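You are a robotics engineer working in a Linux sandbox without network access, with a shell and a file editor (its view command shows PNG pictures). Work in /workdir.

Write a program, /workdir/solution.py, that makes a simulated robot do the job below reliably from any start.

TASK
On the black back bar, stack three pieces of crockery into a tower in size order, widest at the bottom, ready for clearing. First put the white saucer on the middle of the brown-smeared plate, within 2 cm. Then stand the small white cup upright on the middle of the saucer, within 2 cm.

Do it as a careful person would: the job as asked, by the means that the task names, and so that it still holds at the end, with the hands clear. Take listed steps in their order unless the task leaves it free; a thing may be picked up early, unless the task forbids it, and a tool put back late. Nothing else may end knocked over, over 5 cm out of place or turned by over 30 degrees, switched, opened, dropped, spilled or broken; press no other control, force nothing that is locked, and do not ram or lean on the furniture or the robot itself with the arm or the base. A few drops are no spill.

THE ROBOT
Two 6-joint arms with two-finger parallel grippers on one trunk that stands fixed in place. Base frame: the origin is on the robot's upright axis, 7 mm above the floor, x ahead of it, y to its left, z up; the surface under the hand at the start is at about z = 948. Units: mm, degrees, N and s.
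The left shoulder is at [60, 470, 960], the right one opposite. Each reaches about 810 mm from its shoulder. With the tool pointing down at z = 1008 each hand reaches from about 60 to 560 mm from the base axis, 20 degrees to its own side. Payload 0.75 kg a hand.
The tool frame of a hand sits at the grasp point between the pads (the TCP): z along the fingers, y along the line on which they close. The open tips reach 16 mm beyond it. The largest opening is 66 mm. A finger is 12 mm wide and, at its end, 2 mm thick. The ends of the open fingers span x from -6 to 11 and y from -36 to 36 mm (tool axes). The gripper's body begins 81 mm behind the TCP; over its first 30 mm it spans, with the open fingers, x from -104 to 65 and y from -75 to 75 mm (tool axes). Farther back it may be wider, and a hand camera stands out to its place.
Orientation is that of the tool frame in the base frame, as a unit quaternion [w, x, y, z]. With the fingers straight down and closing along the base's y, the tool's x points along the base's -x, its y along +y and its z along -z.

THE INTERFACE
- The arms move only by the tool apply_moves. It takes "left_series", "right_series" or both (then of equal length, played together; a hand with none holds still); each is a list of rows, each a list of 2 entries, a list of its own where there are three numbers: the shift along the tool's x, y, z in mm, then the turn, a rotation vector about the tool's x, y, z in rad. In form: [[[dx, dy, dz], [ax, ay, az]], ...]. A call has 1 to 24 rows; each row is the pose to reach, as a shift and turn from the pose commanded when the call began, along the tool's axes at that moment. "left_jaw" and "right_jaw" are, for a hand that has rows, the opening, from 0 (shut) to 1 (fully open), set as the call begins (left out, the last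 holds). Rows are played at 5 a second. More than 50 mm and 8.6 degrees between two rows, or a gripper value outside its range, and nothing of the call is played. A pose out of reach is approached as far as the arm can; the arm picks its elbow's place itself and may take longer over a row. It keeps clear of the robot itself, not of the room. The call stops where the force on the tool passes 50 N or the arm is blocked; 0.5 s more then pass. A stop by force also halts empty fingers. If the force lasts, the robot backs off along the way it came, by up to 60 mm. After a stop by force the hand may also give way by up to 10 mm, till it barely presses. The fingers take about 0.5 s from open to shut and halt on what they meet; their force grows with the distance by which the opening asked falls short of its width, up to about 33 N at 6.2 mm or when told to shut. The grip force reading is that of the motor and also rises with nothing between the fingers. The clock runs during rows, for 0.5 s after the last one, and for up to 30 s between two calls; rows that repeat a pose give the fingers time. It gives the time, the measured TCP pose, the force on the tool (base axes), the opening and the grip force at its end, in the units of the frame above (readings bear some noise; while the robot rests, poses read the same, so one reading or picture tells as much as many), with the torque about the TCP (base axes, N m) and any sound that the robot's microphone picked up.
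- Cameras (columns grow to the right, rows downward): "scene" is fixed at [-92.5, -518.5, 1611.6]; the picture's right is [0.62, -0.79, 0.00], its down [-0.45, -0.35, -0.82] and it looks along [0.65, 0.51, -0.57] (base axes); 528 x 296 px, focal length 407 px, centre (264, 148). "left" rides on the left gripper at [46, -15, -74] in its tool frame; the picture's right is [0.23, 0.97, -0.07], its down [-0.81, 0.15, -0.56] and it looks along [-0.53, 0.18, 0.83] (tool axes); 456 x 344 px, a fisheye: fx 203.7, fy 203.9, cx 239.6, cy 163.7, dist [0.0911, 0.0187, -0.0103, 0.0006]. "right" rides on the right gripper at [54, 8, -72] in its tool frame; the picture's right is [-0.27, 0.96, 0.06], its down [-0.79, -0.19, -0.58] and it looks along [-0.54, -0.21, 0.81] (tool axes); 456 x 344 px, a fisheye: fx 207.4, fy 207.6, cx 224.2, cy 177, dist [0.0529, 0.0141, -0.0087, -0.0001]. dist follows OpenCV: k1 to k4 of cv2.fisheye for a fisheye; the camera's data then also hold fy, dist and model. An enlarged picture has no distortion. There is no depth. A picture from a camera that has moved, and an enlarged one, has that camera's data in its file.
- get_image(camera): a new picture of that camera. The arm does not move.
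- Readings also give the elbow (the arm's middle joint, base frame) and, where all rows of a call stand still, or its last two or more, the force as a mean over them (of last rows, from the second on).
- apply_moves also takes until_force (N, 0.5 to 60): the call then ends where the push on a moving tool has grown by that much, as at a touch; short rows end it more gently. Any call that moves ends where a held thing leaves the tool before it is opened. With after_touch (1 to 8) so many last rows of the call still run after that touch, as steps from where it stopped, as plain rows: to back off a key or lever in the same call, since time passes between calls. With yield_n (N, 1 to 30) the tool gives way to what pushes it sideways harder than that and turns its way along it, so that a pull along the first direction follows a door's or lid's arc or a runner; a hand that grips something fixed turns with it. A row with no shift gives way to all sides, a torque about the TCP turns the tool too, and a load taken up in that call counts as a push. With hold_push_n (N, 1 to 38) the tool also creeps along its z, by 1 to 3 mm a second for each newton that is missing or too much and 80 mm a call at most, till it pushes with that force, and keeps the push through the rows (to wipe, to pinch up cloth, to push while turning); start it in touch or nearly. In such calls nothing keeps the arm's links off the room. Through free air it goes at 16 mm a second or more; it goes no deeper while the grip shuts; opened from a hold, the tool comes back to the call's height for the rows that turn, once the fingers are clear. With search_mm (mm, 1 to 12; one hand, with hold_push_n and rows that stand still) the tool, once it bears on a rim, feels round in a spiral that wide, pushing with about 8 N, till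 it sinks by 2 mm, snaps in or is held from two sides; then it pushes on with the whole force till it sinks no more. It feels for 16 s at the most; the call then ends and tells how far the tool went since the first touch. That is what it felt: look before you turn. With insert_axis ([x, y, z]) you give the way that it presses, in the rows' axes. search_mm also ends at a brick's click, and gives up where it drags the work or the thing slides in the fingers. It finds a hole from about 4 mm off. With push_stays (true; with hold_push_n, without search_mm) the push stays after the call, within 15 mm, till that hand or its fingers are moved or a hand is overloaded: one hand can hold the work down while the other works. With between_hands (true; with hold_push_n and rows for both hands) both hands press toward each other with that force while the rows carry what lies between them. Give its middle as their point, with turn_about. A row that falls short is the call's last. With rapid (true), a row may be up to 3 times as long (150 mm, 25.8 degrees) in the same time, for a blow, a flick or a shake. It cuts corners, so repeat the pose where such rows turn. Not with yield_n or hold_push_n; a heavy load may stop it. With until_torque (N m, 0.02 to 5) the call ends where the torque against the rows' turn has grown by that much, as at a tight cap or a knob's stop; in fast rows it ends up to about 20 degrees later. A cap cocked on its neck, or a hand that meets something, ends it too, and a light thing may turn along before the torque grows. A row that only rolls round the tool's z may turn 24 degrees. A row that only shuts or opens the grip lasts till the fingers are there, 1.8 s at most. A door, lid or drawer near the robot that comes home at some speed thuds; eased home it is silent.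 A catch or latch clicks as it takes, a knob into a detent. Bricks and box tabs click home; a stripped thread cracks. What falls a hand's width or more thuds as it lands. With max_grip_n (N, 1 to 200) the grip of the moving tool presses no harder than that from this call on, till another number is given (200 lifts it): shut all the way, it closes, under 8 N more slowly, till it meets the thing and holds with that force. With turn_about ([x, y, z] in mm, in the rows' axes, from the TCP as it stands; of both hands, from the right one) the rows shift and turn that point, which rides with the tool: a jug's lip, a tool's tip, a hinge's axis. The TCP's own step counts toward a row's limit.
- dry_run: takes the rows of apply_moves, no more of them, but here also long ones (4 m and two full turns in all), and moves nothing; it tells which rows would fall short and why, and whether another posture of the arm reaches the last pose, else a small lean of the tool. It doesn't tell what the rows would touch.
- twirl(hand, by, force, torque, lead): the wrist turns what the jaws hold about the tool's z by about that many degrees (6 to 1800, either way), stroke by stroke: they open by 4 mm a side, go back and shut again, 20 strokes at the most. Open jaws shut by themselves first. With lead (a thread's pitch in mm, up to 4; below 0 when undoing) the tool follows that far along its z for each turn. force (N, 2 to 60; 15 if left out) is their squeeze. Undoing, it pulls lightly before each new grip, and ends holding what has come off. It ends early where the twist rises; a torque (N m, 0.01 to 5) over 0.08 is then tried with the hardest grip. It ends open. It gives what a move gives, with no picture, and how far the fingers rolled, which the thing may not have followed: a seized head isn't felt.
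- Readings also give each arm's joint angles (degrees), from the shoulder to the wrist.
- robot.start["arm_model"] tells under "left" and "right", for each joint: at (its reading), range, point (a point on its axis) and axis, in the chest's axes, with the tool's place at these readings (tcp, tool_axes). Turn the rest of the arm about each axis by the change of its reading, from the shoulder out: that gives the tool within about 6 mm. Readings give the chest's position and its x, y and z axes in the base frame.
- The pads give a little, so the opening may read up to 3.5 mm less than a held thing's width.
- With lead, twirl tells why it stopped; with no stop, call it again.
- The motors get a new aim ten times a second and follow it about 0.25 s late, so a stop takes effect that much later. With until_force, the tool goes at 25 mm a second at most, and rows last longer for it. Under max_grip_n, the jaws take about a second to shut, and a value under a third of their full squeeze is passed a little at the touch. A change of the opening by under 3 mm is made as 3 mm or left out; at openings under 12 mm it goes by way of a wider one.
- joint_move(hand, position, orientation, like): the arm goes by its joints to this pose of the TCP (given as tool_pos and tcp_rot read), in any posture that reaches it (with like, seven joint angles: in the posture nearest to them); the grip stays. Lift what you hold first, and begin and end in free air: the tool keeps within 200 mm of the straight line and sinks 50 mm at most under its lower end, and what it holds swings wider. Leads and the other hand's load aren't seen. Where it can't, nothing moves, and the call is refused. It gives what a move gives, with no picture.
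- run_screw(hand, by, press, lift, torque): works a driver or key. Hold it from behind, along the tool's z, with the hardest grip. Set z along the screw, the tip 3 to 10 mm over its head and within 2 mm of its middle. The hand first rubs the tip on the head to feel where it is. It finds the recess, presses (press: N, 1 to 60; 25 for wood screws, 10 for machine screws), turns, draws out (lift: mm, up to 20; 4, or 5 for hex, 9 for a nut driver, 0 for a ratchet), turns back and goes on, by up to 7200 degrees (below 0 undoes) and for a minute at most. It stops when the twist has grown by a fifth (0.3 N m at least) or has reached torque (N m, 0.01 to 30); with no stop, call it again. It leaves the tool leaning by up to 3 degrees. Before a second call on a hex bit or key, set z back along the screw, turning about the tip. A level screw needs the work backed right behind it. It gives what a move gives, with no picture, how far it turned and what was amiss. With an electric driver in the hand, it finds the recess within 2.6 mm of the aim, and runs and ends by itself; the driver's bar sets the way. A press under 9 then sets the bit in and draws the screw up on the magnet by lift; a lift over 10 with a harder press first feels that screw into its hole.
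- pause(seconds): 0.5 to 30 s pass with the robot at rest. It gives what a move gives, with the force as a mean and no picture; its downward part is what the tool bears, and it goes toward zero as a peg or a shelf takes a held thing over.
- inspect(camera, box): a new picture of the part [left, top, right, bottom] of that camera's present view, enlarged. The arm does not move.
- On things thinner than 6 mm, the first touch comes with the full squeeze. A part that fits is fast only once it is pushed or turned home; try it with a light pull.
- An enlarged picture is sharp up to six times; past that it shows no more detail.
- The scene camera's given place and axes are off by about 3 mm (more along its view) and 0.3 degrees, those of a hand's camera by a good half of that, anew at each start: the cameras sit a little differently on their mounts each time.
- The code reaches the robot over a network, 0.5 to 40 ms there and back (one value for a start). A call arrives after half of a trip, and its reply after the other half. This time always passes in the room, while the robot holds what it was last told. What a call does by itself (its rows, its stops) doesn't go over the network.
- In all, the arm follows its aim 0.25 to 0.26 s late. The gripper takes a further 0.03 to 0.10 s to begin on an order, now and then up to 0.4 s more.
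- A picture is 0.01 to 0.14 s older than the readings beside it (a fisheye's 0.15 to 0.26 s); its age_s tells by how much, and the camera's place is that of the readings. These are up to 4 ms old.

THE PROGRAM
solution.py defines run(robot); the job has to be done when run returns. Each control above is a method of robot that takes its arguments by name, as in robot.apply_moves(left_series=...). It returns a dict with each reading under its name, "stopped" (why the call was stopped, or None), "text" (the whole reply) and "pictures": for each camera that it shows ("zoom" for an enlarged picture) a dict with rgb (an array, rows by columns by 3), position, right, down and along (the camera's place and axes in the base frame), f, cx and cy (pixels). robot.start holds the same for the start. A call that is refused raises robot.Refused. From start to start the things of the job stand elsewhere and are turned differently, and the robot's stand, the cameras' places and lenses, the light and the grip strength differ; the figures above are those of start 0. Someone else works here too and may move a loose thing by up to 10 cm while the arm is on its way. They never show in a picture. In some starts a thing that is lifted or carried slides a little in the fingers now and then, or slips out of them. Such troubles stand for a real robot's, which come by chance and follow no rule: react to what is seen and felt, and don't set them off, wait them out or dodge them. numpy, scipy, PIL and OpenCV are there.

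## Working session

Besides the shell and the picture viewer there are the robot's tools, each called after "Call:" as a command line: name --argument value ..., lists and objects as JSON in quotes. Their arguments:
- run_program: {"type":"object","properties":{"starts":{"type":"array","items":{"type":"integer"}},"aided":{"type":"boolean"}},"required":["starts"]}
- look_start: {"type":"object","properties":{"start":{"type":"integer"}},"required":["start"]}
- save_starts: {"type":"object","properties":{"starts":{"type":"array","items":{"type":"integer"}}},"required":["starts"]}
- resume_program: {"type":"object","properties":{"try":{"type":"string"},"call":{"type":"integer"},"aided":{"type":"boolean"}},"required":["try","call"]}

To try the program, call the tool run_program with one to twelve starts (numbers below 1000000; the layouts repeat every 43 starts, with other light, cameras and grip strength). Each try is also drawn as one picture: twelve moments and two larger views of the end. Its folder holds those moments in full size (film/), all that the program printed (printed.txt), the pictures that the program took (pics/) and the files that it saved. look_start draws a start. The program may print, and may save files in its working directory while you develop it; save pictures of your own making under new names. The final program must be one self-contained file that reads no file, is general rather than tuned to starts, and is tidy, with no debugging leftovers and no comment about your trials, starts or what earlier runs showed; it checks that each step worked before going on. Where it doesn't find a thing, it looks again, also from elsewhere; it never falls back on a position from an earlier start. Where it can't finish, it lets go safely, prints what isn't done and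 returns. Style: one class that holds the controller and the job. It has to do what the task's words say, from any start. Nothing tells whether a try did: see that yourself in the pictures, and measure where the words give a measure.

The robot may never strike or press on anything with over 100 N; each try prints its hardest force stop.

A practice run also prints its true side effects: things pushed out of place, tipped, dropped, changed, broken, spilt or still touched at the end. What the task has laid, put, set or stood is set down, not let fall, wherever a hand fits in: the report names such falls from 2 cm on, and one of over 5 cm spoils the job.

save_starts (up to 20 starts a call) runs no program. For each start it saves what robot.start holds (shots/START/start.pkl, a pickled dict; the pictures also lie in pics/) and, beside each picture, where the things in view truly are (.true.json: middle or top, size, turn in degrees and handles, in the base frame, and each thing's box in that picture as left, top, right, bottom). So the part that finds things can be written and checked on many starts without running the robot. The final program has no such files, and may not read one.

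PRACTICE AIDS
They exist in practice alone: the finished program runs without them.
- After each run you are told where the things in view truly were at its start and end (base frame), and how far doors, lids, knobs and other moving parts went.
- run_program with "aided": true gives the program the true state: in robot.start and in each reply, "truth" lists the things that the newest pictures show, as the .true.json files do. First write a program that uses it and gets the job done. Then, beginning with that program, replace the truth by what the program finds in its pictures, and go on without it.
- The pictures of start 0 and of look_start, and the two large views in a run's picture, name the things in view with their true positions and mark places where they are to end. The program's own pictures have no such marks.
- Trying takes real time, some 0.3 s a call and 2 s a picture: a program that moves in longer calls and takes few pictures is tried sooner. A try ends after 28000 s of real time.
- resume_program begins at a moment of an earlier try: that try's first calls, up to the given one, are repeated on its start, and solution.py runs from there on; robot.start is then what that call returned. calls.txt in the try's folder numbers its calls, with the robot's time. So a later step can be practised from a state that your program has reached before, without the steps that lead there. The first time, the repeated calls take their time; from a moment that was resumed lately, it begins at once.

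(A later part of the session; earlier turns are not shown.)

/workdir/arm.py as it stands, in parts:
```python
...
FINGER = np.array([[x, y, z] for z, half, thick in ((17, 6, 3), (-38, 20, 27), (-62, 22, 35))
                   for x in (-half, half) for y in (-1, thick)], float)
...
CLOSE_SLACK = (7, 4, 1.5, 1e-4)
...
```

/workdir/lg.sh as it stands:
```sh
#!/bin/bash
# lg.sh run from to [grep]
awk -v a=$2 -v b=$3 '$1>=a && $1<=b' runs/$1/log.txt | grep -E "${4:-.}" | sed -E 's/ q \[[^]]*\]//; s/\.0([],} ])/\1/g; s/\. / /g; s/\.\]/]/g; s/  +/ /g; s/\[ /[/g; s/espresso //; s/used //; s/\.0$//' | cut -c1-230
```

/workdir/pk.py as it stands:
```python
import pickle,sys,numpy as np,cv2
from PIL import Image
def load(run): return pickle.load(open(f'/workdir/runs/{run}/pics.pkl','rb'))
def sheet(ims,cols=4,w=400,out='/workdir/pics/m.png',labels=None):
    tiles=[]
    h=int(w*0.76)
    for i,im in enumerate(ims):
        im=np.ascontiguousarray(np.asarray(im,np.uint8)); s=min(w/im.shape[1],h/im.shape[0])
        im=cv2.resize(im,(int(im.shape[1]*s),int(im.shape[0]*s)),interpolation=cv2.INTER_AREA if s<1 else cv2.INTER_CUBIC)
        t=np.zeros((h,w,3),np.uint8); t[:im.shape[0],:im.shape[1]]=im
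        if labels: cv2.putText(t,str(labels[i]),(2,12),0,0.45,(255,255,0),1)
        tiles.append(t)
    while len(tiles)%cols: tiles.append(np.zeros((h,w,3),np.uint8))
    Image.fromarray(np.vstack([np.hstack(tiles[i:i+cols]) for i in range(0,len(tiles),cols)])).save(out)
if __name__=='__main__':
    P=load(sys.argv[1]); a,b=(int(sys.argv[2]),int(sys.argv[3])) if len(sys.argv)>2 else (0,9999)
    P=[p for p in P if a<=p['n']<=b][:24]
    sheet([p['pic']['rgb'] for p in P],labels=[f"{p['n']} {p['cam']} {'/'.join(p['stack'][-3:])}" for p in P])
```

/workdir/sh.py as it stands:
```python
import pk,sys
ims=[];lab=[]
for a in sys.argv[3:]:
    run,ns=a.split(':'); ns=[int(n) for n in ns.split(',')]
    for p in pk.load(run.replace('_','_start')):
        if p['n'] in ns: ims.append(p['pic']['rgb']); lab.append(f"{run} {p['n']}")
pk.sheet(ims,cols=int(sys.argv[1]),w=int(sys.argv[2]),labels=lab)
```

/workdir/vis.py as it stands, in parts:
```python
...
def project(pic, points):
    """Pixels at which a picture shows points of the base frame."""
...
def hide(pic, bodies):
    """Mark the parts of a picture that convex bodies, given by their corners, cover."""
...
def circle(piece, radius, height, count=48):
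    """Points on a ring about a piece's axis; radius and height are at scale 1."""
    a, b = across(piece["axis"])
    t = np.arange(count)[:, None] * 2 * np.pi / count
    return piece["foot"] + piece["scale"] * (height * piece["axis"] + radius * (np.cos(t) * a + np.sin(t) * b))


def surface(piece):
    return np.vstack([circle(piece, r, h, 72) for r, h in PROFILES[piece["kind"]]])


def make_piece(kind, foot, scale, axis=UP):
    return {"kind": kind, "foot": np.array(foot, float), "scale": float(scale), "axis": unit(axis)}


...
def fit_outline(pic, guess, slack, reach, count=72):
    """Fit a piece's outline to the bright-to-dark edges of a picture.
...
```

```bash
cd /workdir && ./lg.sh 011_start5 0 125
```

```text
0 TRUE saucer [638, 564, 963] 0 77
0 TRUE cup [706, 123, 984] 0 -13
3 TRUE plate [602, 289, 964] 0 -108
4 mv l [60 260 1130 0 0 0] e [1.8 -1.8 -1.3] F [2 -10 10] w 65.9
5 mv r [270 -470 1130 0 0 0] e [0.1 0.2 -2.6] F [11 -1 10] w 65.9
10 SURVEY level 958.7 scale 1.03 handle None {'plate': [618, 293, 959], 'cup': [713, 128, 958], 'saucer': [653, 569, 959]} {}
10 PLAN saucer {'hand': 'left', 'tilt': 65, 'swing': 0, 'effort': 0}
13 mv l [566 555 1084 51 -90 0] e [-0.8 -0.2 -3.4] F [-15 -3 -4] w 21.4
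14 track saucer [639.6 563.5 960.4] [-1.4 1 ] sup 1 strain 0.9
15 mv l [553 551 1034 52 -92 0] e [-0.1 -3.9 2.1] F [17 3 2] w 21.4
16 track saucer [637.7 565.2 960.5] [-1.4 1.2] sup 1 strain 0.1
17 mv l [556 552 995 52 -92 0] e [-0.5 0.2 -0.6] F [3 -0 7] w 21.4
18 track saucer [637.1 566.9 960.3] [-1.5 0.9] sup 1 strain 0.2
19 mv l [557 554 989 52 -91 0] e [0 -0.2 -1.8] F [3 -0 8] w 21.4
20 mv l [558 554 987 52 -91 0] e [-0.6 -0.1 -1.9] F [2 -0 6] w 21.4
21 mv l [559 554 985 52 -91 0] e [-1.2 -0.1 -2.3] F [-2 1 6] w 21.4
22 mv l [561 554 983 52 -91 0] e [-0.4 1.2 -0.8] F [-12 -2 1] w 21.4
23 mv l [562 555 981 52 -91 0] e [-0.6 1.4 -0.1] F [-16 -1 1] w 21.4
24 mv l [563 555 979 52 -91 0] e [-0.9 1.2 2 ] F [-18 -2 4] w 21.4
24 touch 2
25 mv l [564 555 983 52 -91 0] e [-0.6 1.1 -2.4] F [-16 -2 -2] w 21.4
26 mv l [571 556 984 52 -91 0] e [-0.3 0.8 -3 ] F [-15 -3 -3] w 21.4
27 mv l [577 557 985 52 -91 0] e [-1.4 0.7 -2.6] F [-16 -3 -2] w 21.4
28 TRUE saucer [642, 565, 963] 0 77
28 mv l [583 558 985 52 -91 0] e [-1.8 0.8 -2.9] F [-15 -3 -2] w 21.4
29 TRUE saucer [647, 566, 965] 4 79
29 jaws 0 6.6
30 TRUE saucer [648, 565, 973] 18 80
30 mv l [584 558 1005 59 -91 0] e [-0 -0 -0.2] F [17 3 -1] w 3
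31 TRUE saucer [647, 566, 1001] 12 79
31 mv l [580 558 1028 66 -91 0] e [-0.1 0.6 -1.7] F [16 2 -2] w 3
32 hold [1.1 -2.3 65.9] [-0.05 -0.97 -0.23]
33 TRUE saucer [648, 496, 1003] 12 72
33 mv l [582 497 1029 66 -91 0] e [-1.2 -0.2 -0.8] F [18 2 -2] w 3
34 hold [1.3 -1.5 66.5] [-0.05 -0.97 -0.23]
35 TRUE saucer [646, 436, 992] 24 74
35 mv l [581 435 1030 67 -91 0] e [-1.3 -0.1 -0.3] F [0 2 -11] w 3.5
36 hold [1.3 -1.5 66.5] [-0.05 -0.97 -0.23]
37 TRUE saucer [641, 381, 990] 26 78
37 mv l [574 373 1030 67 -91 0] e [-0.6 1.1 -1.2] F [-14 2 -2] w 2.7
38 hold [1.3 -1.5 66.5] [-0.05 -0.97 -0.23]
39 TRUE saucer [628, 310, 994] 24 72
39 mv l [559 313 1030 67 -90 0] e [0.9 -1.6 1.3] F [-13 4 -0] w 2.6
40 hold [1.3 -1.5 66.5] [-0.05 -0.97 -0.23]
41 track plate [601.7 288.3 961.7] [-1 1.1] sup 0.71 strain 0.3
42 TRUE saucer [612, 308, 993] 24 71
42 mv l [543 310 1031 66 -91 0] e [0.7 0.4 -1.5] F [15 -5 -4] w 2.6
43 hold [-3.8 6.5 66.9] [-0.06 -0.99 -0.09]
44 track plate [601.3 288.8 962 ] [-0.9 1.2] sup 0.86 strain 0.1
45 TRUE saucer [613, 302, 993] 27 70
45 mv l [546 304 1035 63 -91 0] e [0.5 -0.2 -0.8] F [-15 5 -4] w 2.6
46 TRUE saucer [614, 301, 990] 24 70
46 TRUE plate [603, 288, 964] 0 -108
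46 mv l [546 304 1028 63 -91 0] e [0.3 -0.1 0.7] F [2 -0 7] w 2.6
47 TRUE saucer [615, 301, 989] 23 70
47 TRUE plate [605, 288, 964] 0 -109
47 mv l [546 304 1026 63 -91 0] e [0.9 -0.5 0.6] F [2 -1 8] w 2.6
48 TRUE saucer [616, 301, 988] 22 70
48 TRUE plate [606, 288, 964] 0 -109
48 mv l [546 304 1024 63 -91 0] e [0.2 -0.1 0.1] F [1 1 6] w 2.6
49 TRUE saucer [616, 300, 986] 20 70
49 TRUE plate [607, 288, 964] 0 -109
49 mv l [546 304 1022 63 -91 0] e [0.3 -0.3 -0.6] F [4 -0 7] w 2.6
50 TRUE plate [607, 287, 964] 0 -109
50 mv l [546 304 1020 63 -91 0] e [-0 -0.5 0.7] F [1 -2 7] w 2.6
50 touch 6.9
51 TRUE saucer [614, 297, 970] 0 73
51 jaws 22 21.4
52 mv l [547 304 1001 29 -92 0] e [0.4 -1.1 -0.3] F [-17 6 -5] w 21.4
53 mv l [547 304 997 29 -92 0] e [1 -1.8 -1.4] F [-1 0 5] w 21.4
54 mv l [547 304 995 29 -92 0] e [1.4 -1.9 -0.2] F [3 -2 8] w 21.4
55 mv l [547 304 993 29 -92 0] e [0.8 -1.6 -1.3] F [2 -2 7] w 21.4
56 TRUE saucer [615, 297, 970] 0 73
56 TRUE plate [608, 287, 964] 0 -109
56 mv l [547 304 991 29 -92 0] e [1.5 -1.8 -0.4] F [7 -3 9] w 21.1
57 mv l [547 304 989 29 -92 0] e [1.8 -1.9 1.7] F [4 -2 10] w 21.1
58 TRUE saucer [616, 296, 970] 0 73
58 TRUE plate [609, 287, 964] 0 -109
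58 mv l [547 304 987 29 -92 0] e [2.7 -2.4 3.6] F [10 -3 14] w 20.8
58 touch 9.8
59 TRUE saucer [614, 297, 970] 0 72
59 TRUE plate [607, 287, 964] 0 -109
59 mv l [546 304 994 29 -92 0] e [0.5 -1 1 ] F [1 1 -9] w 21.4
60 mv l [528 311 1001 29 -92 0] e [-1 -0.8 -0.7] F [18 -8 2] w 21.4
61 mv l [516 315 1023 29 -92 0] e [1.2 -0.3 -0 ] F [1 -2 -8] w 21.4
62 mv l [516 315 1089 29 -92 0] e [0.2 0.4 -0.2] F [0 1 -10] w 21.4
64 mv l [60 260 1149 0 0 0] e [-0.3 -0.9 -0.3] F [1 -2 -10] w 65.6
67 SURVEY level 958.7 scale 1.03 handle None {'plate': [623, 291, 959], 'cup': [713, 128, 958], 'saucer': [630, 301, 966]} {'saucer': [7, 10, 7]}
67 PLAN cup {'hand': 'left', 'tilt': 60, 'swing': 0, 'effort': 42.1183201119361}
69 mv l [631 171 1106 38 0 0] e [-2.8 1.5 -3.9] F [-27 14 -13] w 65.6
70 track cup [699 120.3 964.1] [-0.6 1.9] sup 0.99 strain 1
71 mv l [640 153 1057 46 -2 0] e [1.5 1.2 0.1] F [29 -14 8] w 65.6
72 track cup [696.5 122.8 961.6] [-1.6 2.6] sup 1 strain 0.2
73 mv l [647 151 1010 60 -2 0] e [-0.2 -1.4 3.4] F [23 -11 -0] w 65.6
74 track cup [694.3 126.6 962.8] [-1.1 2.4] sup 0.64 strain 0.5
75 mv l [659 147 998 62 -2 0] e [-1.3 -0 -2.5] F [-19 9 -1] w 65.6
76 mv l [684 133 995 62 -2 0] e [-0.7 0.7 -1.9] F [-24 12 -2] w 65.6
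77 mv l [693 129 1003 62 -2 0] e [-0.1 0.5 -1.4] F [-25 13 -4] w 65.6
78 TRUE cup [708, 125, 984] 0 -13
78 jaws 0 59.2
79 TRUE cup [706, 129, 995] 3 -9
79 mv l [692 130 1039 62 -2 0] e [0.6 2.4 -4.6] F [-3 2 -10] w 59.4
80 TRUE cup [706, 129, 997] 3 -9
80 mv l [692 130 1039 62 -2 0] e [0.9 2.3 -2.2] F [10 -4 -5] w 59.4
82 TRUE saucer [613, 301, 970] 0 72
82 TRUE cup [661, 196, 997] 3 -6
82 TRUE plate [605, 291, 964] 0 -109
82 mv l [649 200 1038 62 -2 0] e [-1.1 0.3 -1.3] F [22 -11 1] w 59.4
84 TRUE saucer [583, 365, 970] 0 63
84 TRUE cup [617, 257, 997] 3 -2
84 TRUE plate [574, 357, 964] 0 -119
84 mv l [603 262 1038 62 -2 0] e [0.1 -1.1 -0.6] F [20 -8 -1] w 59.4
86 TRUE saucer [570, 420, 970] 0 49
86 TRUE cup [568, 312, 999] 3 2
86 TRUE plate [559, 415, 964] 0 -132
86 mv l [554 315 1037 62 -2 0] e [-0 -0.7 2 ] F [17 -6 0] w 59.4
88 PRINT Looking again: the plate is not where it was.
89 TRUE cup [658, 242, 1000] 3 -2
89 mv l [646 245 1039 62 -2 0] e [-1.9 0.3 1.1] F [-19 9 -4] w 59.4
91 TRUE cup [685, 186, 998] 3 -5
91 mv l [670 190 1039 62 -2 0] e [0.7 -0.4 -1.6] F [-21 12 -6] w 59.4
93 TRUE cup [706, 128, 996] 3 -9
93 mv l [692 130 1039 62 -2 0] e [0.5 2.1 -2.8] F [-27 15 -6] w 59.4
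95 TRUE cup [707, 126, 985] 3 -9
95 mv l [692 130 1022 62 -2 0] e [1.4 0.6 2.5] F [10 -4 9] w 59.4
96 TRUE cup [708, 125, 985] 2 -9
96 mv l [693 129 1016 62 -2 0] e [2.2 0.2 7.9] F [18 -8 14] w 59.4
97 mv l [693 129 1014 62 -2 0] e [2.2 0.3 9.8] F [21 -10 14] w 59.4
98 mv l [693 129 1012 62 -2 0] e [2.2 0.3 11.8] F [12 -5 14] w 59.4
98 touch 21.8
99 TRUE cup [708, 125, 984] 0 -9
99 jaws 66 65.9
100 mv l [652 152 1029 64 -1 0] e [-0.8 -1.5 -0.4] F [24 -11 1] w 65.9
101 mv l [632 163 1040 64 -1 0] e [0.2 1.4 -1.7] F [21 -13 0] w 65.9
102 mv l [632 163 1089 64 -1 0] e [-1.1 0.1 3.7] F [-1 0 -11] w 65.9
104 mv l [60 260 1149 0 0 0] e [0.2 -4.2 1.6] F [2 -2 -9] w 65.9
107 SURVEY level 958.7 scale 1.03 handle None {'plate': [574, 419, 959], 'cup': [715, 129, 958], 'saucer': [584, 425, 966]} {'saucer': [10, 6, 7]}
107 PLAN cup {'hand': 'left', 'tilt': 60, 'swing': 0, 'effort': 38.78414900245173}
109 mv l [633 172 1106 38 -0 0] e [-5.5 2.6 -1.5] F [-28 15 -14] w 65.9
110 track cup [700.1 122.1 961.9] [-0.9 1.3] sup 0.97 strain 1
111 mv l [641 155 1055 46 -1 0] e [-1.1 -0.5 0.4] F [29 -15 8] w 65.9
112 track cup [698.2 124.1 961.4] [-2.4 2.5] sup 1 strain 0.4
113 mv l [648 152 1009 60 -1 0] e [0.1 0.1 2.2] F [22 -12 -0] w 65.9
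114 track cup [695.8 128 962.7] [-1.8 2.6] sup 0.58 strain 0.6
115 mv l [660 148 997 63 -2 0] e [1.1 -0.8 1.1] F [-18 9 0] w 65.9
116 mv l [685 135 995 63 -2 0] e [-0 1.7 -0.3] F [-24 12 -2] w 65.9
117 mv l [694 130 1003 63 -2 0] e [0.2 1.2 -1.3] F [-26 13 -4] w 65.9
118 TRUE cup [710, 129, 984] 0 -9
118 jaws 0 58.9
119 TRUE cup [707, 127, 1019] 0 -9
119 mv l [692 132 1039 63 -2 0] e [-0.5 -0.7 -1.6] F [2 -1 -10] w 58.7
121 TRUE cup [694, 180, 984] 0 -1
121 TEXT stopped in row 6 (left hand): the held thing left the tool; the commanded pose is now the measured one
121 mv l [653 225 1038 62 -2 0] e [5.4 -13.3 -1.7] F [-8 4 -4] w 0
121 PRINT Looking again: the left hand was stopped.
122 mv l [638 221 1048 62 -2 0] e [-0.8 0.8 17.3] F [20 -10 2] w 0
123 mv l [638 221 1089 62 -2 0] e [-0.3 0.7 16.3] F [-1 0 -11] w 0
125 mv l [60 260 1149 0 0 0] e [-4.1 -2.2 -0.8] F [1 -2 -9] w 65.9
```

```bash
cd /workdir && ./lg.sh 011_start10 25 110 'TRUE|hold|jaws|PRINT|PLAN|TEXT|track|touch'; echo; ./lg.sh 011_start6 25 135 'TRUE|hold|jaws|PRINT|PLAN|TEXT|track|touch'
```

```text
25 TRUE saucer [360, 276, 930] 0 167
26 TRUE saucer [363, 271, 930] 0 166
27 TRUE saucer [365, 266, 934] 7 164
27 jaws 0 6
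28 TRUE saucer [364, 266, 941] 18 165
29 TRUE saucer [363, 268, 967] 13 165
30 hold [0.7 -1.4 64.1] [0.07 -0.97 -0.24]
31 TRUE saucer [384, 224, 969] 12 164
32 hold [1 -0.8 65 ] [0.07 -0.97 -0.23]
33 TRUE saucer [412, 171, 973] 13 163
34 hold [0.5 -1.1 65.7] [0.07 -0.97 -0.23]
35 TRUE saucer [431, 102, 972] 13 162
36 hold [2.1 0.3 65 ] [0.07 -0.98 -0.2 ]
37 TRUE saucer [452, 26, 971] 13 161
38 TRUE saucer [455, 26, 975] 13 161
39 hold [2.7 -0.3 65.2] [0.07 -0.98 -0.21]
40 TRUE saucer [470, -61, 970] 13 159
41 hold [4.8 -0 66.5] [0.05 -0.98 -0.2 ]
42 track plate [493.8 -45.9 927.4] [0.6 1.7] sup 0.78 strain 0.8
43 TRUE saucer [487, -56, 958] 16 161
44 TRUE saucer [484, -60, 950] 16 158
45 TRUE saucer [484, -60, 949] 15 158
46 TRUE saucer [484, -61, 949] 15 158
47 TRUE saucer [484, -61, 948] 14 158
48 TRUE saucer [484, -61, 947] 13 157
48 touch 6.7
49 TRUE saucer [484, -61, 937] 0 156
49 jaws 22 21.9
53 TRUE saucer [484, -61, 937] 0 155
54 TRUE saucer [484, -62, 937] 0 155
54 TRUE plate [486, -53, 931] 0 -106
55 TRUE saucer [485, -62, 937] 0 155
55 TRUE plate [486, -53, 931] 0 -107
55 touch 10.9
56 TRUE saucer [484, -62, 937] 0 156
56 TRUE plate [486, -52, 931] 0 -106
57 TRUE saucer [484, -61, 937] 0 156
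57 TRUE plate [486, -51, 931] 0 -106
63 PLAN cup {'hand': 'right', 'tilt': 50, 'swing': 0, 'effort': 2}
65 track cup [500.9 -295.1 923.7] [-0.5 -0.8] sup 0.97 strain 0.4
67 track cup [500.8 -292.6 923.8] [-1.4 -1.6] sup 1 strain 0.2
69 track cup [496.5 -294.4 927.4] [-1.8 -1.4] sup 0.49 strain 0.9
73 TRUE cup [509, -289, 951] 0 23
73 jaws 0 61
74 TRUE cup [506, -293, 985] 1 23
76 TRUE cup [491, -248, 956] 22 28
78 TRUE cup [477, -200, 958] 21 34
80 TRUE saucer [484, -54, 937] 0 155
80 TRUE cup [460, -151, 958] 21 39
80 TRUE plate [485, -44, 931] 0 -106
82 TRUE saucer [484, -3, 937] 0 143
82 TRUE cup [438, -99, 958] 21 45
82 TRUE plate [487, 7, 931] 0 -119
84 track plate [489.3 3.8 927.7] [-1 0.7] sup 0.63 strain 1.1
85 TRUE saucer [500, 47, 937] 0 136
85 TRUE cup [449, -48, 958] 24 49
85 TRUE plate [505, 57, 931] 0 -126
87 PRINT Looking again: the plate is not where it was.
88 TRUE cup [518, -78, 954] 28 19
90 TRUE cup [521, -157, 953] 28 12
92 TRUE cup [519, -233, 955] 28 5
94 TRUE cup [506, -298, 955] 28 -1
96 TRUE cup [511, -297, 952] 26 -1
98 TRUE cup [510, -297, 952] 26 -1
99 TRUE cup [512, -296, 952] 29 -2
100 TRUE cup [512, -296, 951] 30 -2
101 TRUE cup [513, -296, 951] 31 -2
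101 touch 33
102 TRUE cup [516, -288, 951] 45 -12
102 jaws 66 66
103 TRUE cup [517, -272, 946] 78 -28

28 touch 2.4
32 TRUE saucer [480, 262, 848] 0 137
33 TRUE saucer [484, 259, 850] 4 137
33 jaws 0 6.5
34 TRUE saucer [483, 257, 857] 18 136
35 TRUE saucer [481, 258, 885] 12 136
36 hold [0.5 -0.7 57.7] [0.03 -0.97 -0.23]
37 TRUE saucer [490, 209, 886] 13 132
38 hold [0.6 -0.5 58.8] [0.04 -0.97 -0.23]
39 TRUE saucer [502, 149, 886] 13 127
40 hold [0.6 0 59.3] [0.04 -0.97 -0.22]
41 TRUE saucer [509, 84, 887] 12 122
42 hold [0.7 0.5 59.5] [0.04 -0.97 -0.22]
43 TRUE saucer [510, 12, 887] 13 118
44 hold [0.6 0.2 60.5] [0.03 -0.98 -0.22]
45 track plate [527.1 28.8 849.3] [-0.5 2.4] sup 0.71 strain 0.8
46 TRUE saucer [520, 16, 876] 16 118
47 TRUE saucer [521, 17, 869] 16 119
48 TRUE saucer [522, 16, 866] 16 119
49 TRUE saucer [522, 16, 865] 16 119
50 TRUE saucer [522, 16, 865] 15 119
51 TRUE saucer [523, 15, 864] 15 119
51 touch 6.7
52 TRUE saucer [521, 17, 859] 8 119
52 jaws 22 22.3
53 TRUE saucer [525, 18, 855] 0 114
58 TRUE plate [521, 19, 849] 0 -158
59 TRUE saucer [526, 18, 855] 0 114
59 TRUE plate [521, 18, 849] 0 -158
59 touch 7.9
60 TRUE saucer [525, 19, 855] 0 114
60 TRUE plate [521, 20, 849] 0 -158
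69 PLAN cup {'hand': 'left', 'tilt': 50, 'swing': 0, 'effort': 2}
71 track cup [360.3 -173.3 849.8] [1.3 2 ] sup 0.89 strain 1
72 TRUE cup [394, -225, 867] 0 -11
73 TRUE cup [394, -226, 867] 0 -11
73 track cup [384.6 -214.4 850.6] [1.2 2.7] sup 0.88 strain 0.4
73 PRINT Looking again: the cup has been moved.
74 TRUE cup [408, -257, 867] 0 -11
78 PLAN cup {'hand': 'right', 'tilt': 50, 'swing': 0, 'effort': 5.254463901810311}
80 track cup [401.2 -254.9 847.3] [-3.3 3.8] sup 0.9 strain 1
82 track cup [400.3 -254.9 846.6] [-4.8 3.8] sup 0.97 strain 0.4
84 PRINT Looking again: the cup is not where it was.
91 PLAN cup {'hand': 'right', 'tilt': 50, 'swing': 0, 'effort': 17.255999111535488}
93 track cup [401.3 -255.2 846.9] [-3 3.5] sup 0.92 strain 0.9
95 track cup [400.3 -254.8 845.6] [-4.9 3.9] sup 0.97 strain 0.5
97 PRINT Looking again: the cup is not where it was.
104 PLAN cup {'hand': 'right', 'tilt': 50, 'swing': 22, 'effort': 19.6}
106 track cup [400.1 -257.3 843.2] [-4.1 3.1] sup 0.93 strain 1
108 track cup [399 -257.8 840.9] [-5.7 2.9] sup 0.96 strain 0.4
110 track cup [388.4 -261.8 846.4] [-5.3 2.6] sup 0.47 strain 1.6
114 TRUE cup [406, -256, 867] 0 -12
114 jaws 0 50.7
115 TRUE cup [401, -253, 903] 0 -11
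117 TRUE cup [422, -214, 902] 1 -9
119 TRUE cup [448, -168, 884] 10 -7
121 TRUE cup [474, -108, 883] 10 -3
123 TRUE saucer [528, 23, 855] 0 113
123 TRUE cup [500, -34, 882] 14 0
125 track plate [520.6 22.8 842.2] [-6 2.9] sup 0.94 strain 0.9
126 TRUE saucer [544, 91, 855] 0 119
126 TRUE cup [531, 27, 877] 15 2
126 TRUE plate [541, 79, 849] 0 -145
127 TRUE saucer [543, 94, 856] 2 120
127 TRUE cup [532, 29, 877] 14 2
127 TRUE plate [542, 82, 851] 2 -144
128 TRUE plate [542, 82, 850] 2 -144
129 touch 33.7
130 TRUE saucer [543, 95, 855] 0 120
130 TRUE cup [533, 31, 876] 15 6
130 TRUE plate [542, 82, 849] 0 -144
130 jaws 66 65.6
```

```bash
cd /workdir && python3 sh.py 4 456 011_5:81,83,87,120 011_10:75,77,83,86 011_6:116,120,122,124
```

```text
(no output)
```

View /workdir/pics/m.png

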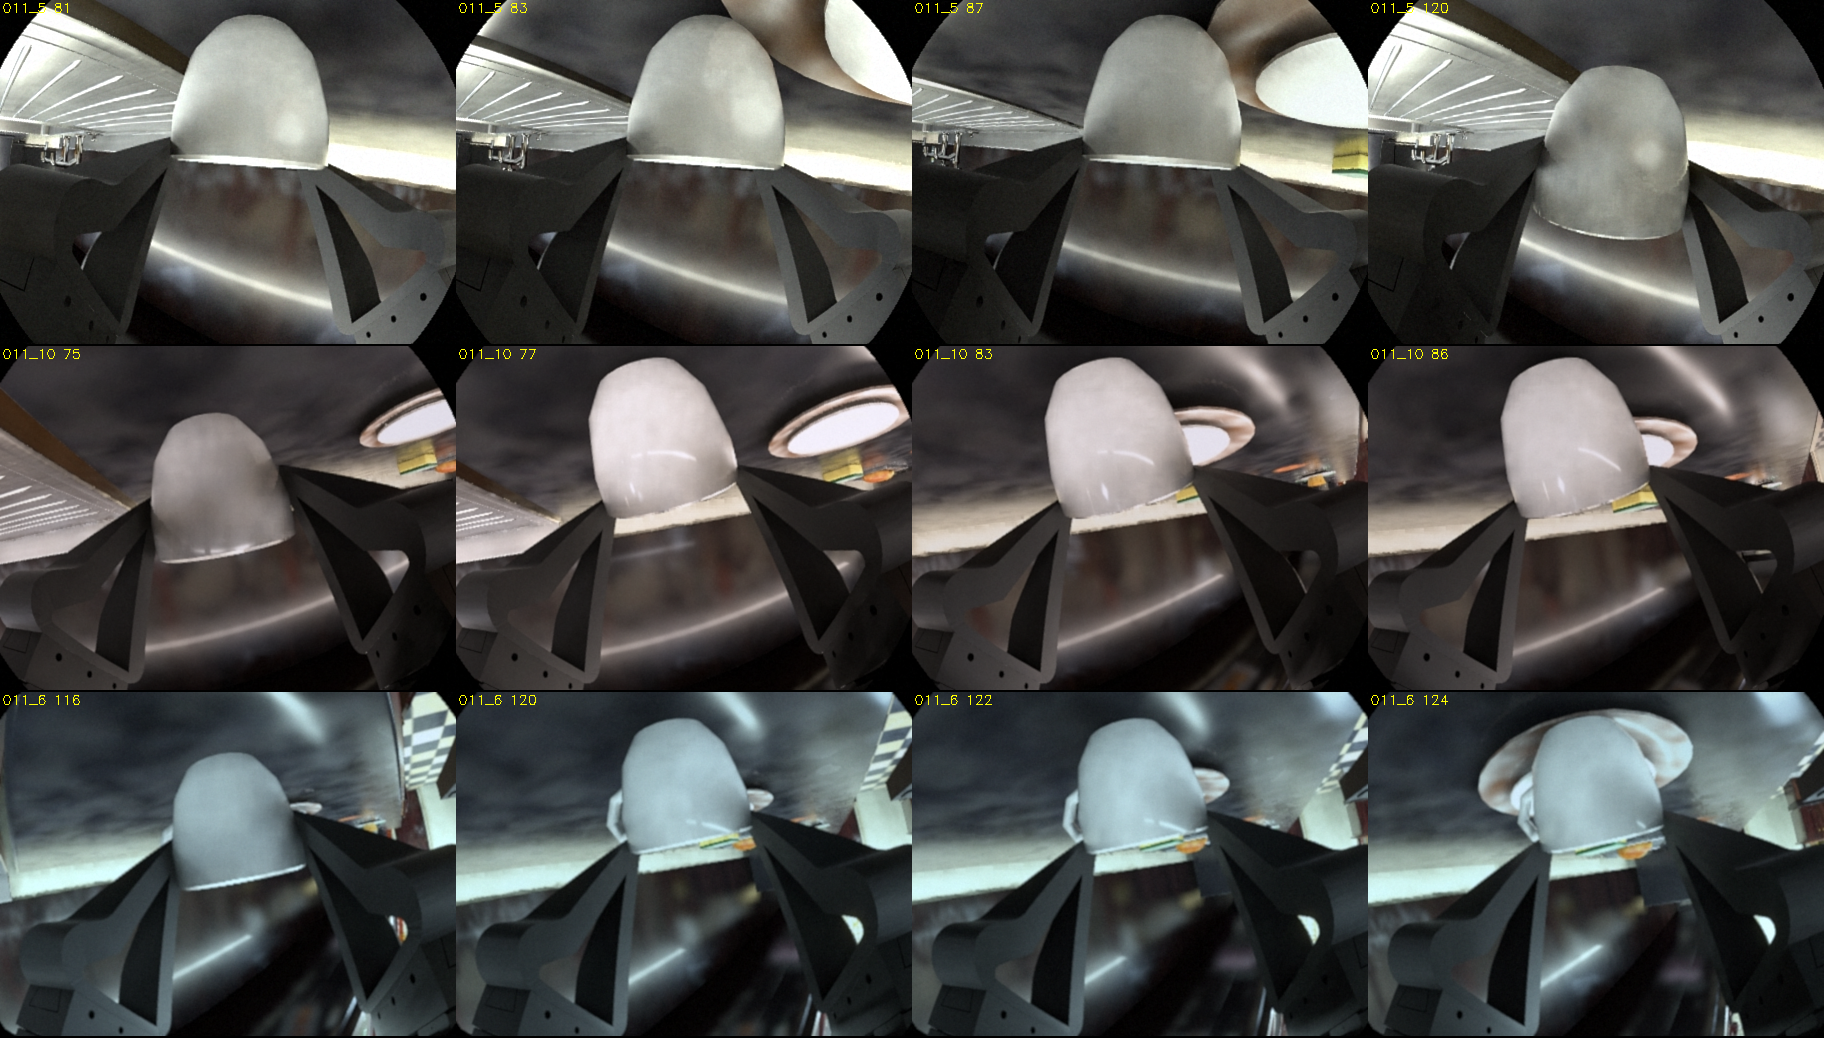

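```bash
cd /workdir && python3 sh.py 4 456 011_5:32,36,38,43 011_10:30,34,41,42 011_6:84,97,110,82
```

```text
(no output)
```

View /workdir/pics/m.png

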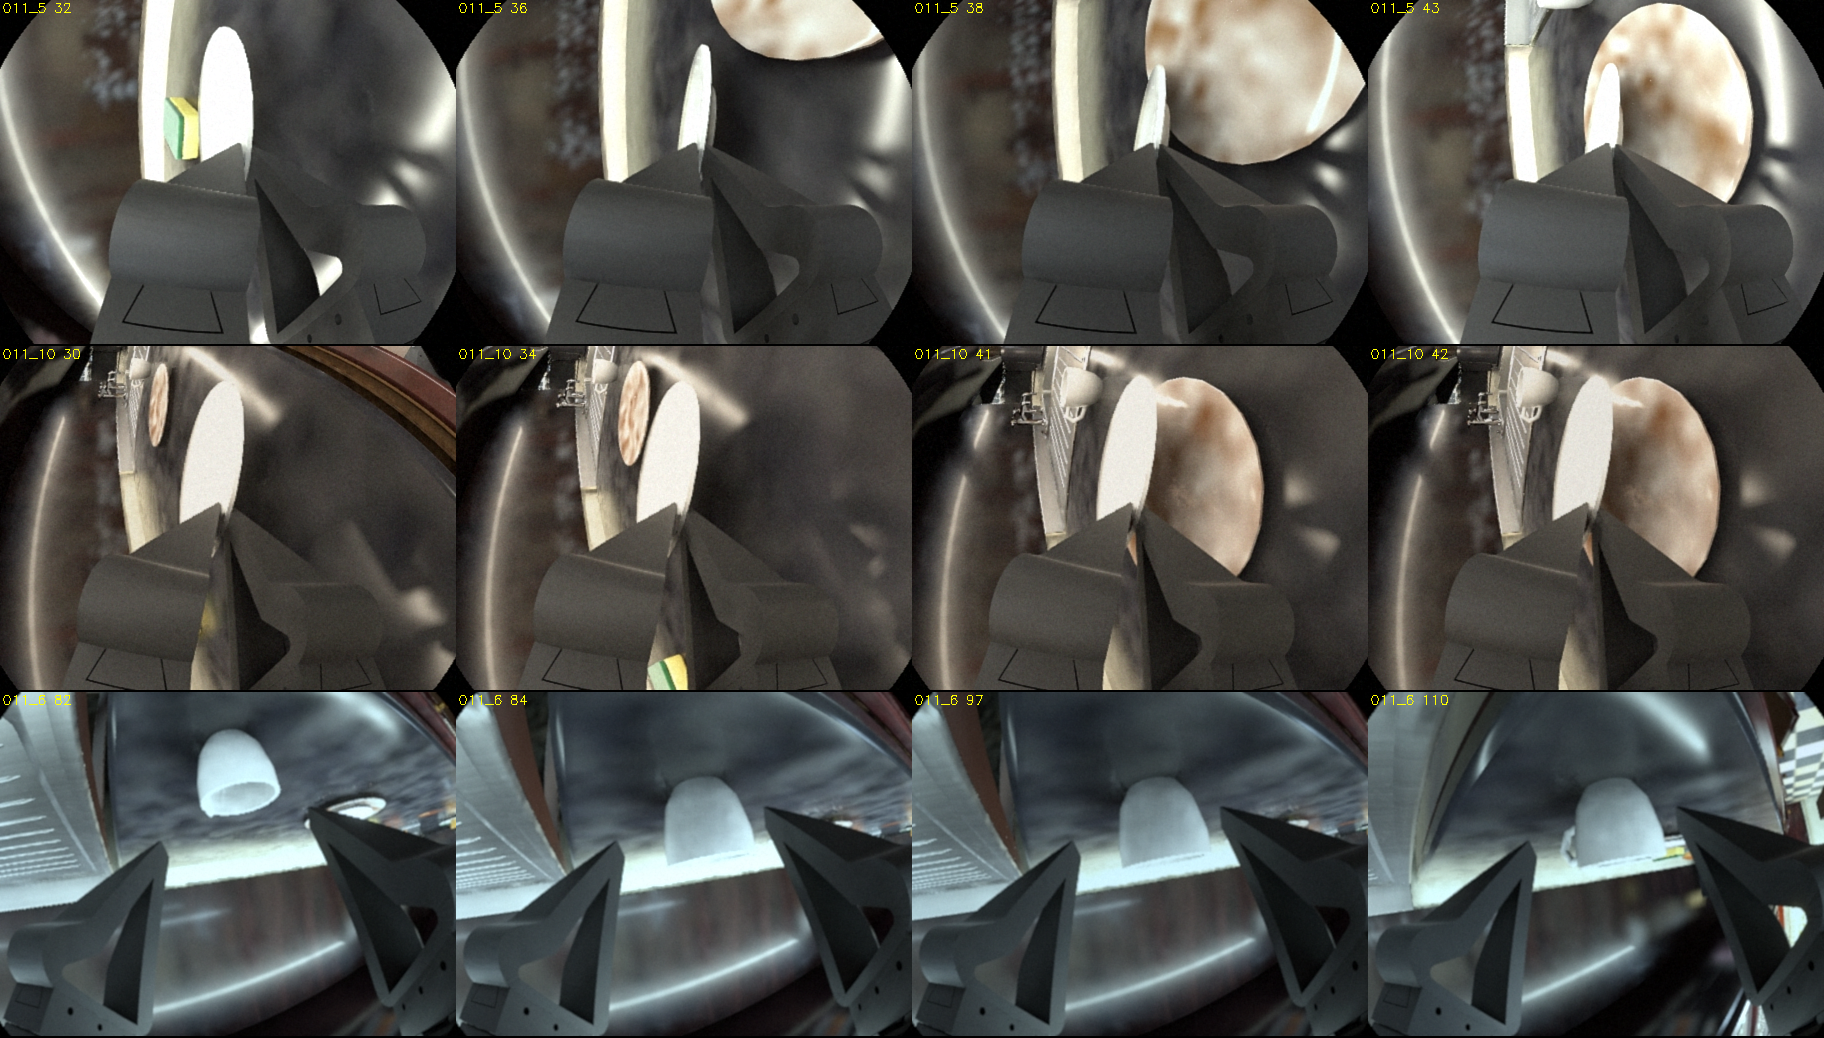

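```bash
cd /workdir && cat > t9.py <<'E'
import pk,sys,numpy as np,cv2,time
exec(open('vis.py').read()+open('arm.py').read().split('class Setback')[0])
np.set_printoptions(suppress=True,precision=2,linewidth=200)
def prep(p):
    pic=dict(p['pic']); pos,R=p['tool']; f=FINGER+[0,p['width']/2,0]
    for k in ('position','right','down','along'): pic[k]=np.array(pic[k],float)
    return hide(pic,[pos+f*[1,s,1]@R.T for s in (1,-1)])
def room(p,h): pos,R=p['tool']; return make_piece(h['kind'],pos+R@h['foot'],p['scale'],R@h['axis'])
def tool(p,h): pos,R=p['tool']; return make_piece(h['kind'],(h['foot']-pos)@R,p['scale'],h['axis']@R)
def draw(pic,fits,guess=None,z=2):
    im=cv2.resize(np.ascontiguousarray(pic['rgb'],np.uint8),None,fx=z,fy=z,interpolation=cv2.INTER_CUBIC)
    if guess is not None:
        for u,v in project(pic,surface(guess)): cv2.circle(im,(int((u+.5)*z),int((v+.5)*z)),1,(0,120,255),-1)
    for f in fits:
        for (u,v),h in zip(f['outline'],f['hits']): cv2.circle(im,(int((u+.5)*z),int((v+.5)*z)),2,(0,255,0) if h else (255,0,0),-1)
    c=fits[0]['outline'].mean(0)*z; r=int(max(np.ptp(fits[0]['outline'],axis=0))*z*0.62)+10
    x0,y0=max(int(c[0]-r*1.3),0),max(int(c[1]-r),0)
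    return im[y0:y0+2*r,x0:x0+int(2.6*r)]
if __name__=='__main__':
    ims=[];lab=[]
    for st in (5,6,8,9,10,11,13,14,31):
        for p in pk.load(f'011_start{st}'):
            if 'guess' in p and p['guess']['kind']=='cup' and p['args'][0]==CLOSE_SLACK:
                pic=prep(p); g=dict(p['guess'],scale=p['scale']); f=fit_outline(pic,g,*p['args'][:2])
                print(st,p['n'],round(p['scale'],3),round(p['T']['saucer']['size'][0]/120,3),round(f['support'],2),tool(p,f)['foot']-tool(p,g)['foot'],f['foot']-g['foot'])
                ims.append(draw(pic,[f],g)); lab.append(f"{st} {p['n']}")
    pk.sheet(ims,5,360,labels=lab)
E
python3 t9.py
```

```text
5 74 1.03 1.033 0.64 [ 0.78  2.36 -3.87] [-2.2   3.86  1.2 ]
5 114 1.03 1.033 0.58 [ 0.81  2.28 -4.07] [-2.41  3.88  1.27]
5 139 1.03 1.033 0.64 [ 3.22  0.22 -3.51] [-4.65  0.48 -0.94]
6 84 0.885 0.9 0.03 [ 1.22 -1.51  0.57] [ 0.72 -1.52 -1.12]
6 97 0.885 0.9 0.1 [-0.22  3.62  2.01] [-0.85  3.76 -1.53]
6 110 0.885 0.9 0.47 [  1.46   6.06 -10.88] [-10.58  -3.96   5.43]
8 68 0.888 0.892 0.62 [-0.16 -0.3   2.1 ] [ 1.58  0.58 -1.3 ]
9 63 0.93 0.942 0.92 [ 2.24 -2.15 -2.14] [-3.64 -0.92 -0.35]
10 69 0.985 0.992 0.49 [ 0.31 -0.06 -5.93] [-4.33 -1.77  3.65]
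11 17 0.935 0.942 0.62 [1.37 2.85 0.6 ] [-2.32  1.64 -1.51]
11 57 0.935 0.942 0.54 [-2.06 -3.66  0.29] [ 0.21 -4.12  0.86]
11 102 0.935 0.942 0.82 [ 0.89  2.82 -2.37] [-3.69  0.35  0.79]
11 142 0.935 0.942 0.54 [-1.85 -3.11 -0.1 ] [ 0.01 -3.46  1.07]
11 178 0.935 0.942 0.82 [-3.25 -2.86 -1.11] [-0.03 -3.46  2.83]
11 220 0.935 0.942 0.57 [-2.21 -3.07 -2.01] [-1.93 -2.76  2.64]
11 256 0.935 0.942 0.64 [-2.23 -2.56  1.92] [ 1.64 -3.53  0.11]
11 299 0.935 0.942 0.6 [-3.55 -3.9  -1.68] [-1.54 -4.18  3.28]
11 335 0.935 0.942 0.72 [-2.67 -3.78 -0.13] [-0.04 -4.33  1.63]
11 380 0.935 0.942 0.64 [-0.94 -4.23 -0.53] [-2.32 -3.65  0.59]
11 416 0.935 0.942 0.81 [-3.05 -2.09 -0.22] [ 0.8  -2.9   2.17]
13 92 0.899 0.908 0.62 [0.41 2.34 2.76] [ 0.25  2.96 -2.12]
14 68 1.039 1.042 0.67 [ 0.13 -8.51 -7.08] [-10.42  -0.62   3.72]
31 73 0.983 0.992 0.64 [-1.41  7.68 -0.47] [3.98 6.57 1.49]
```

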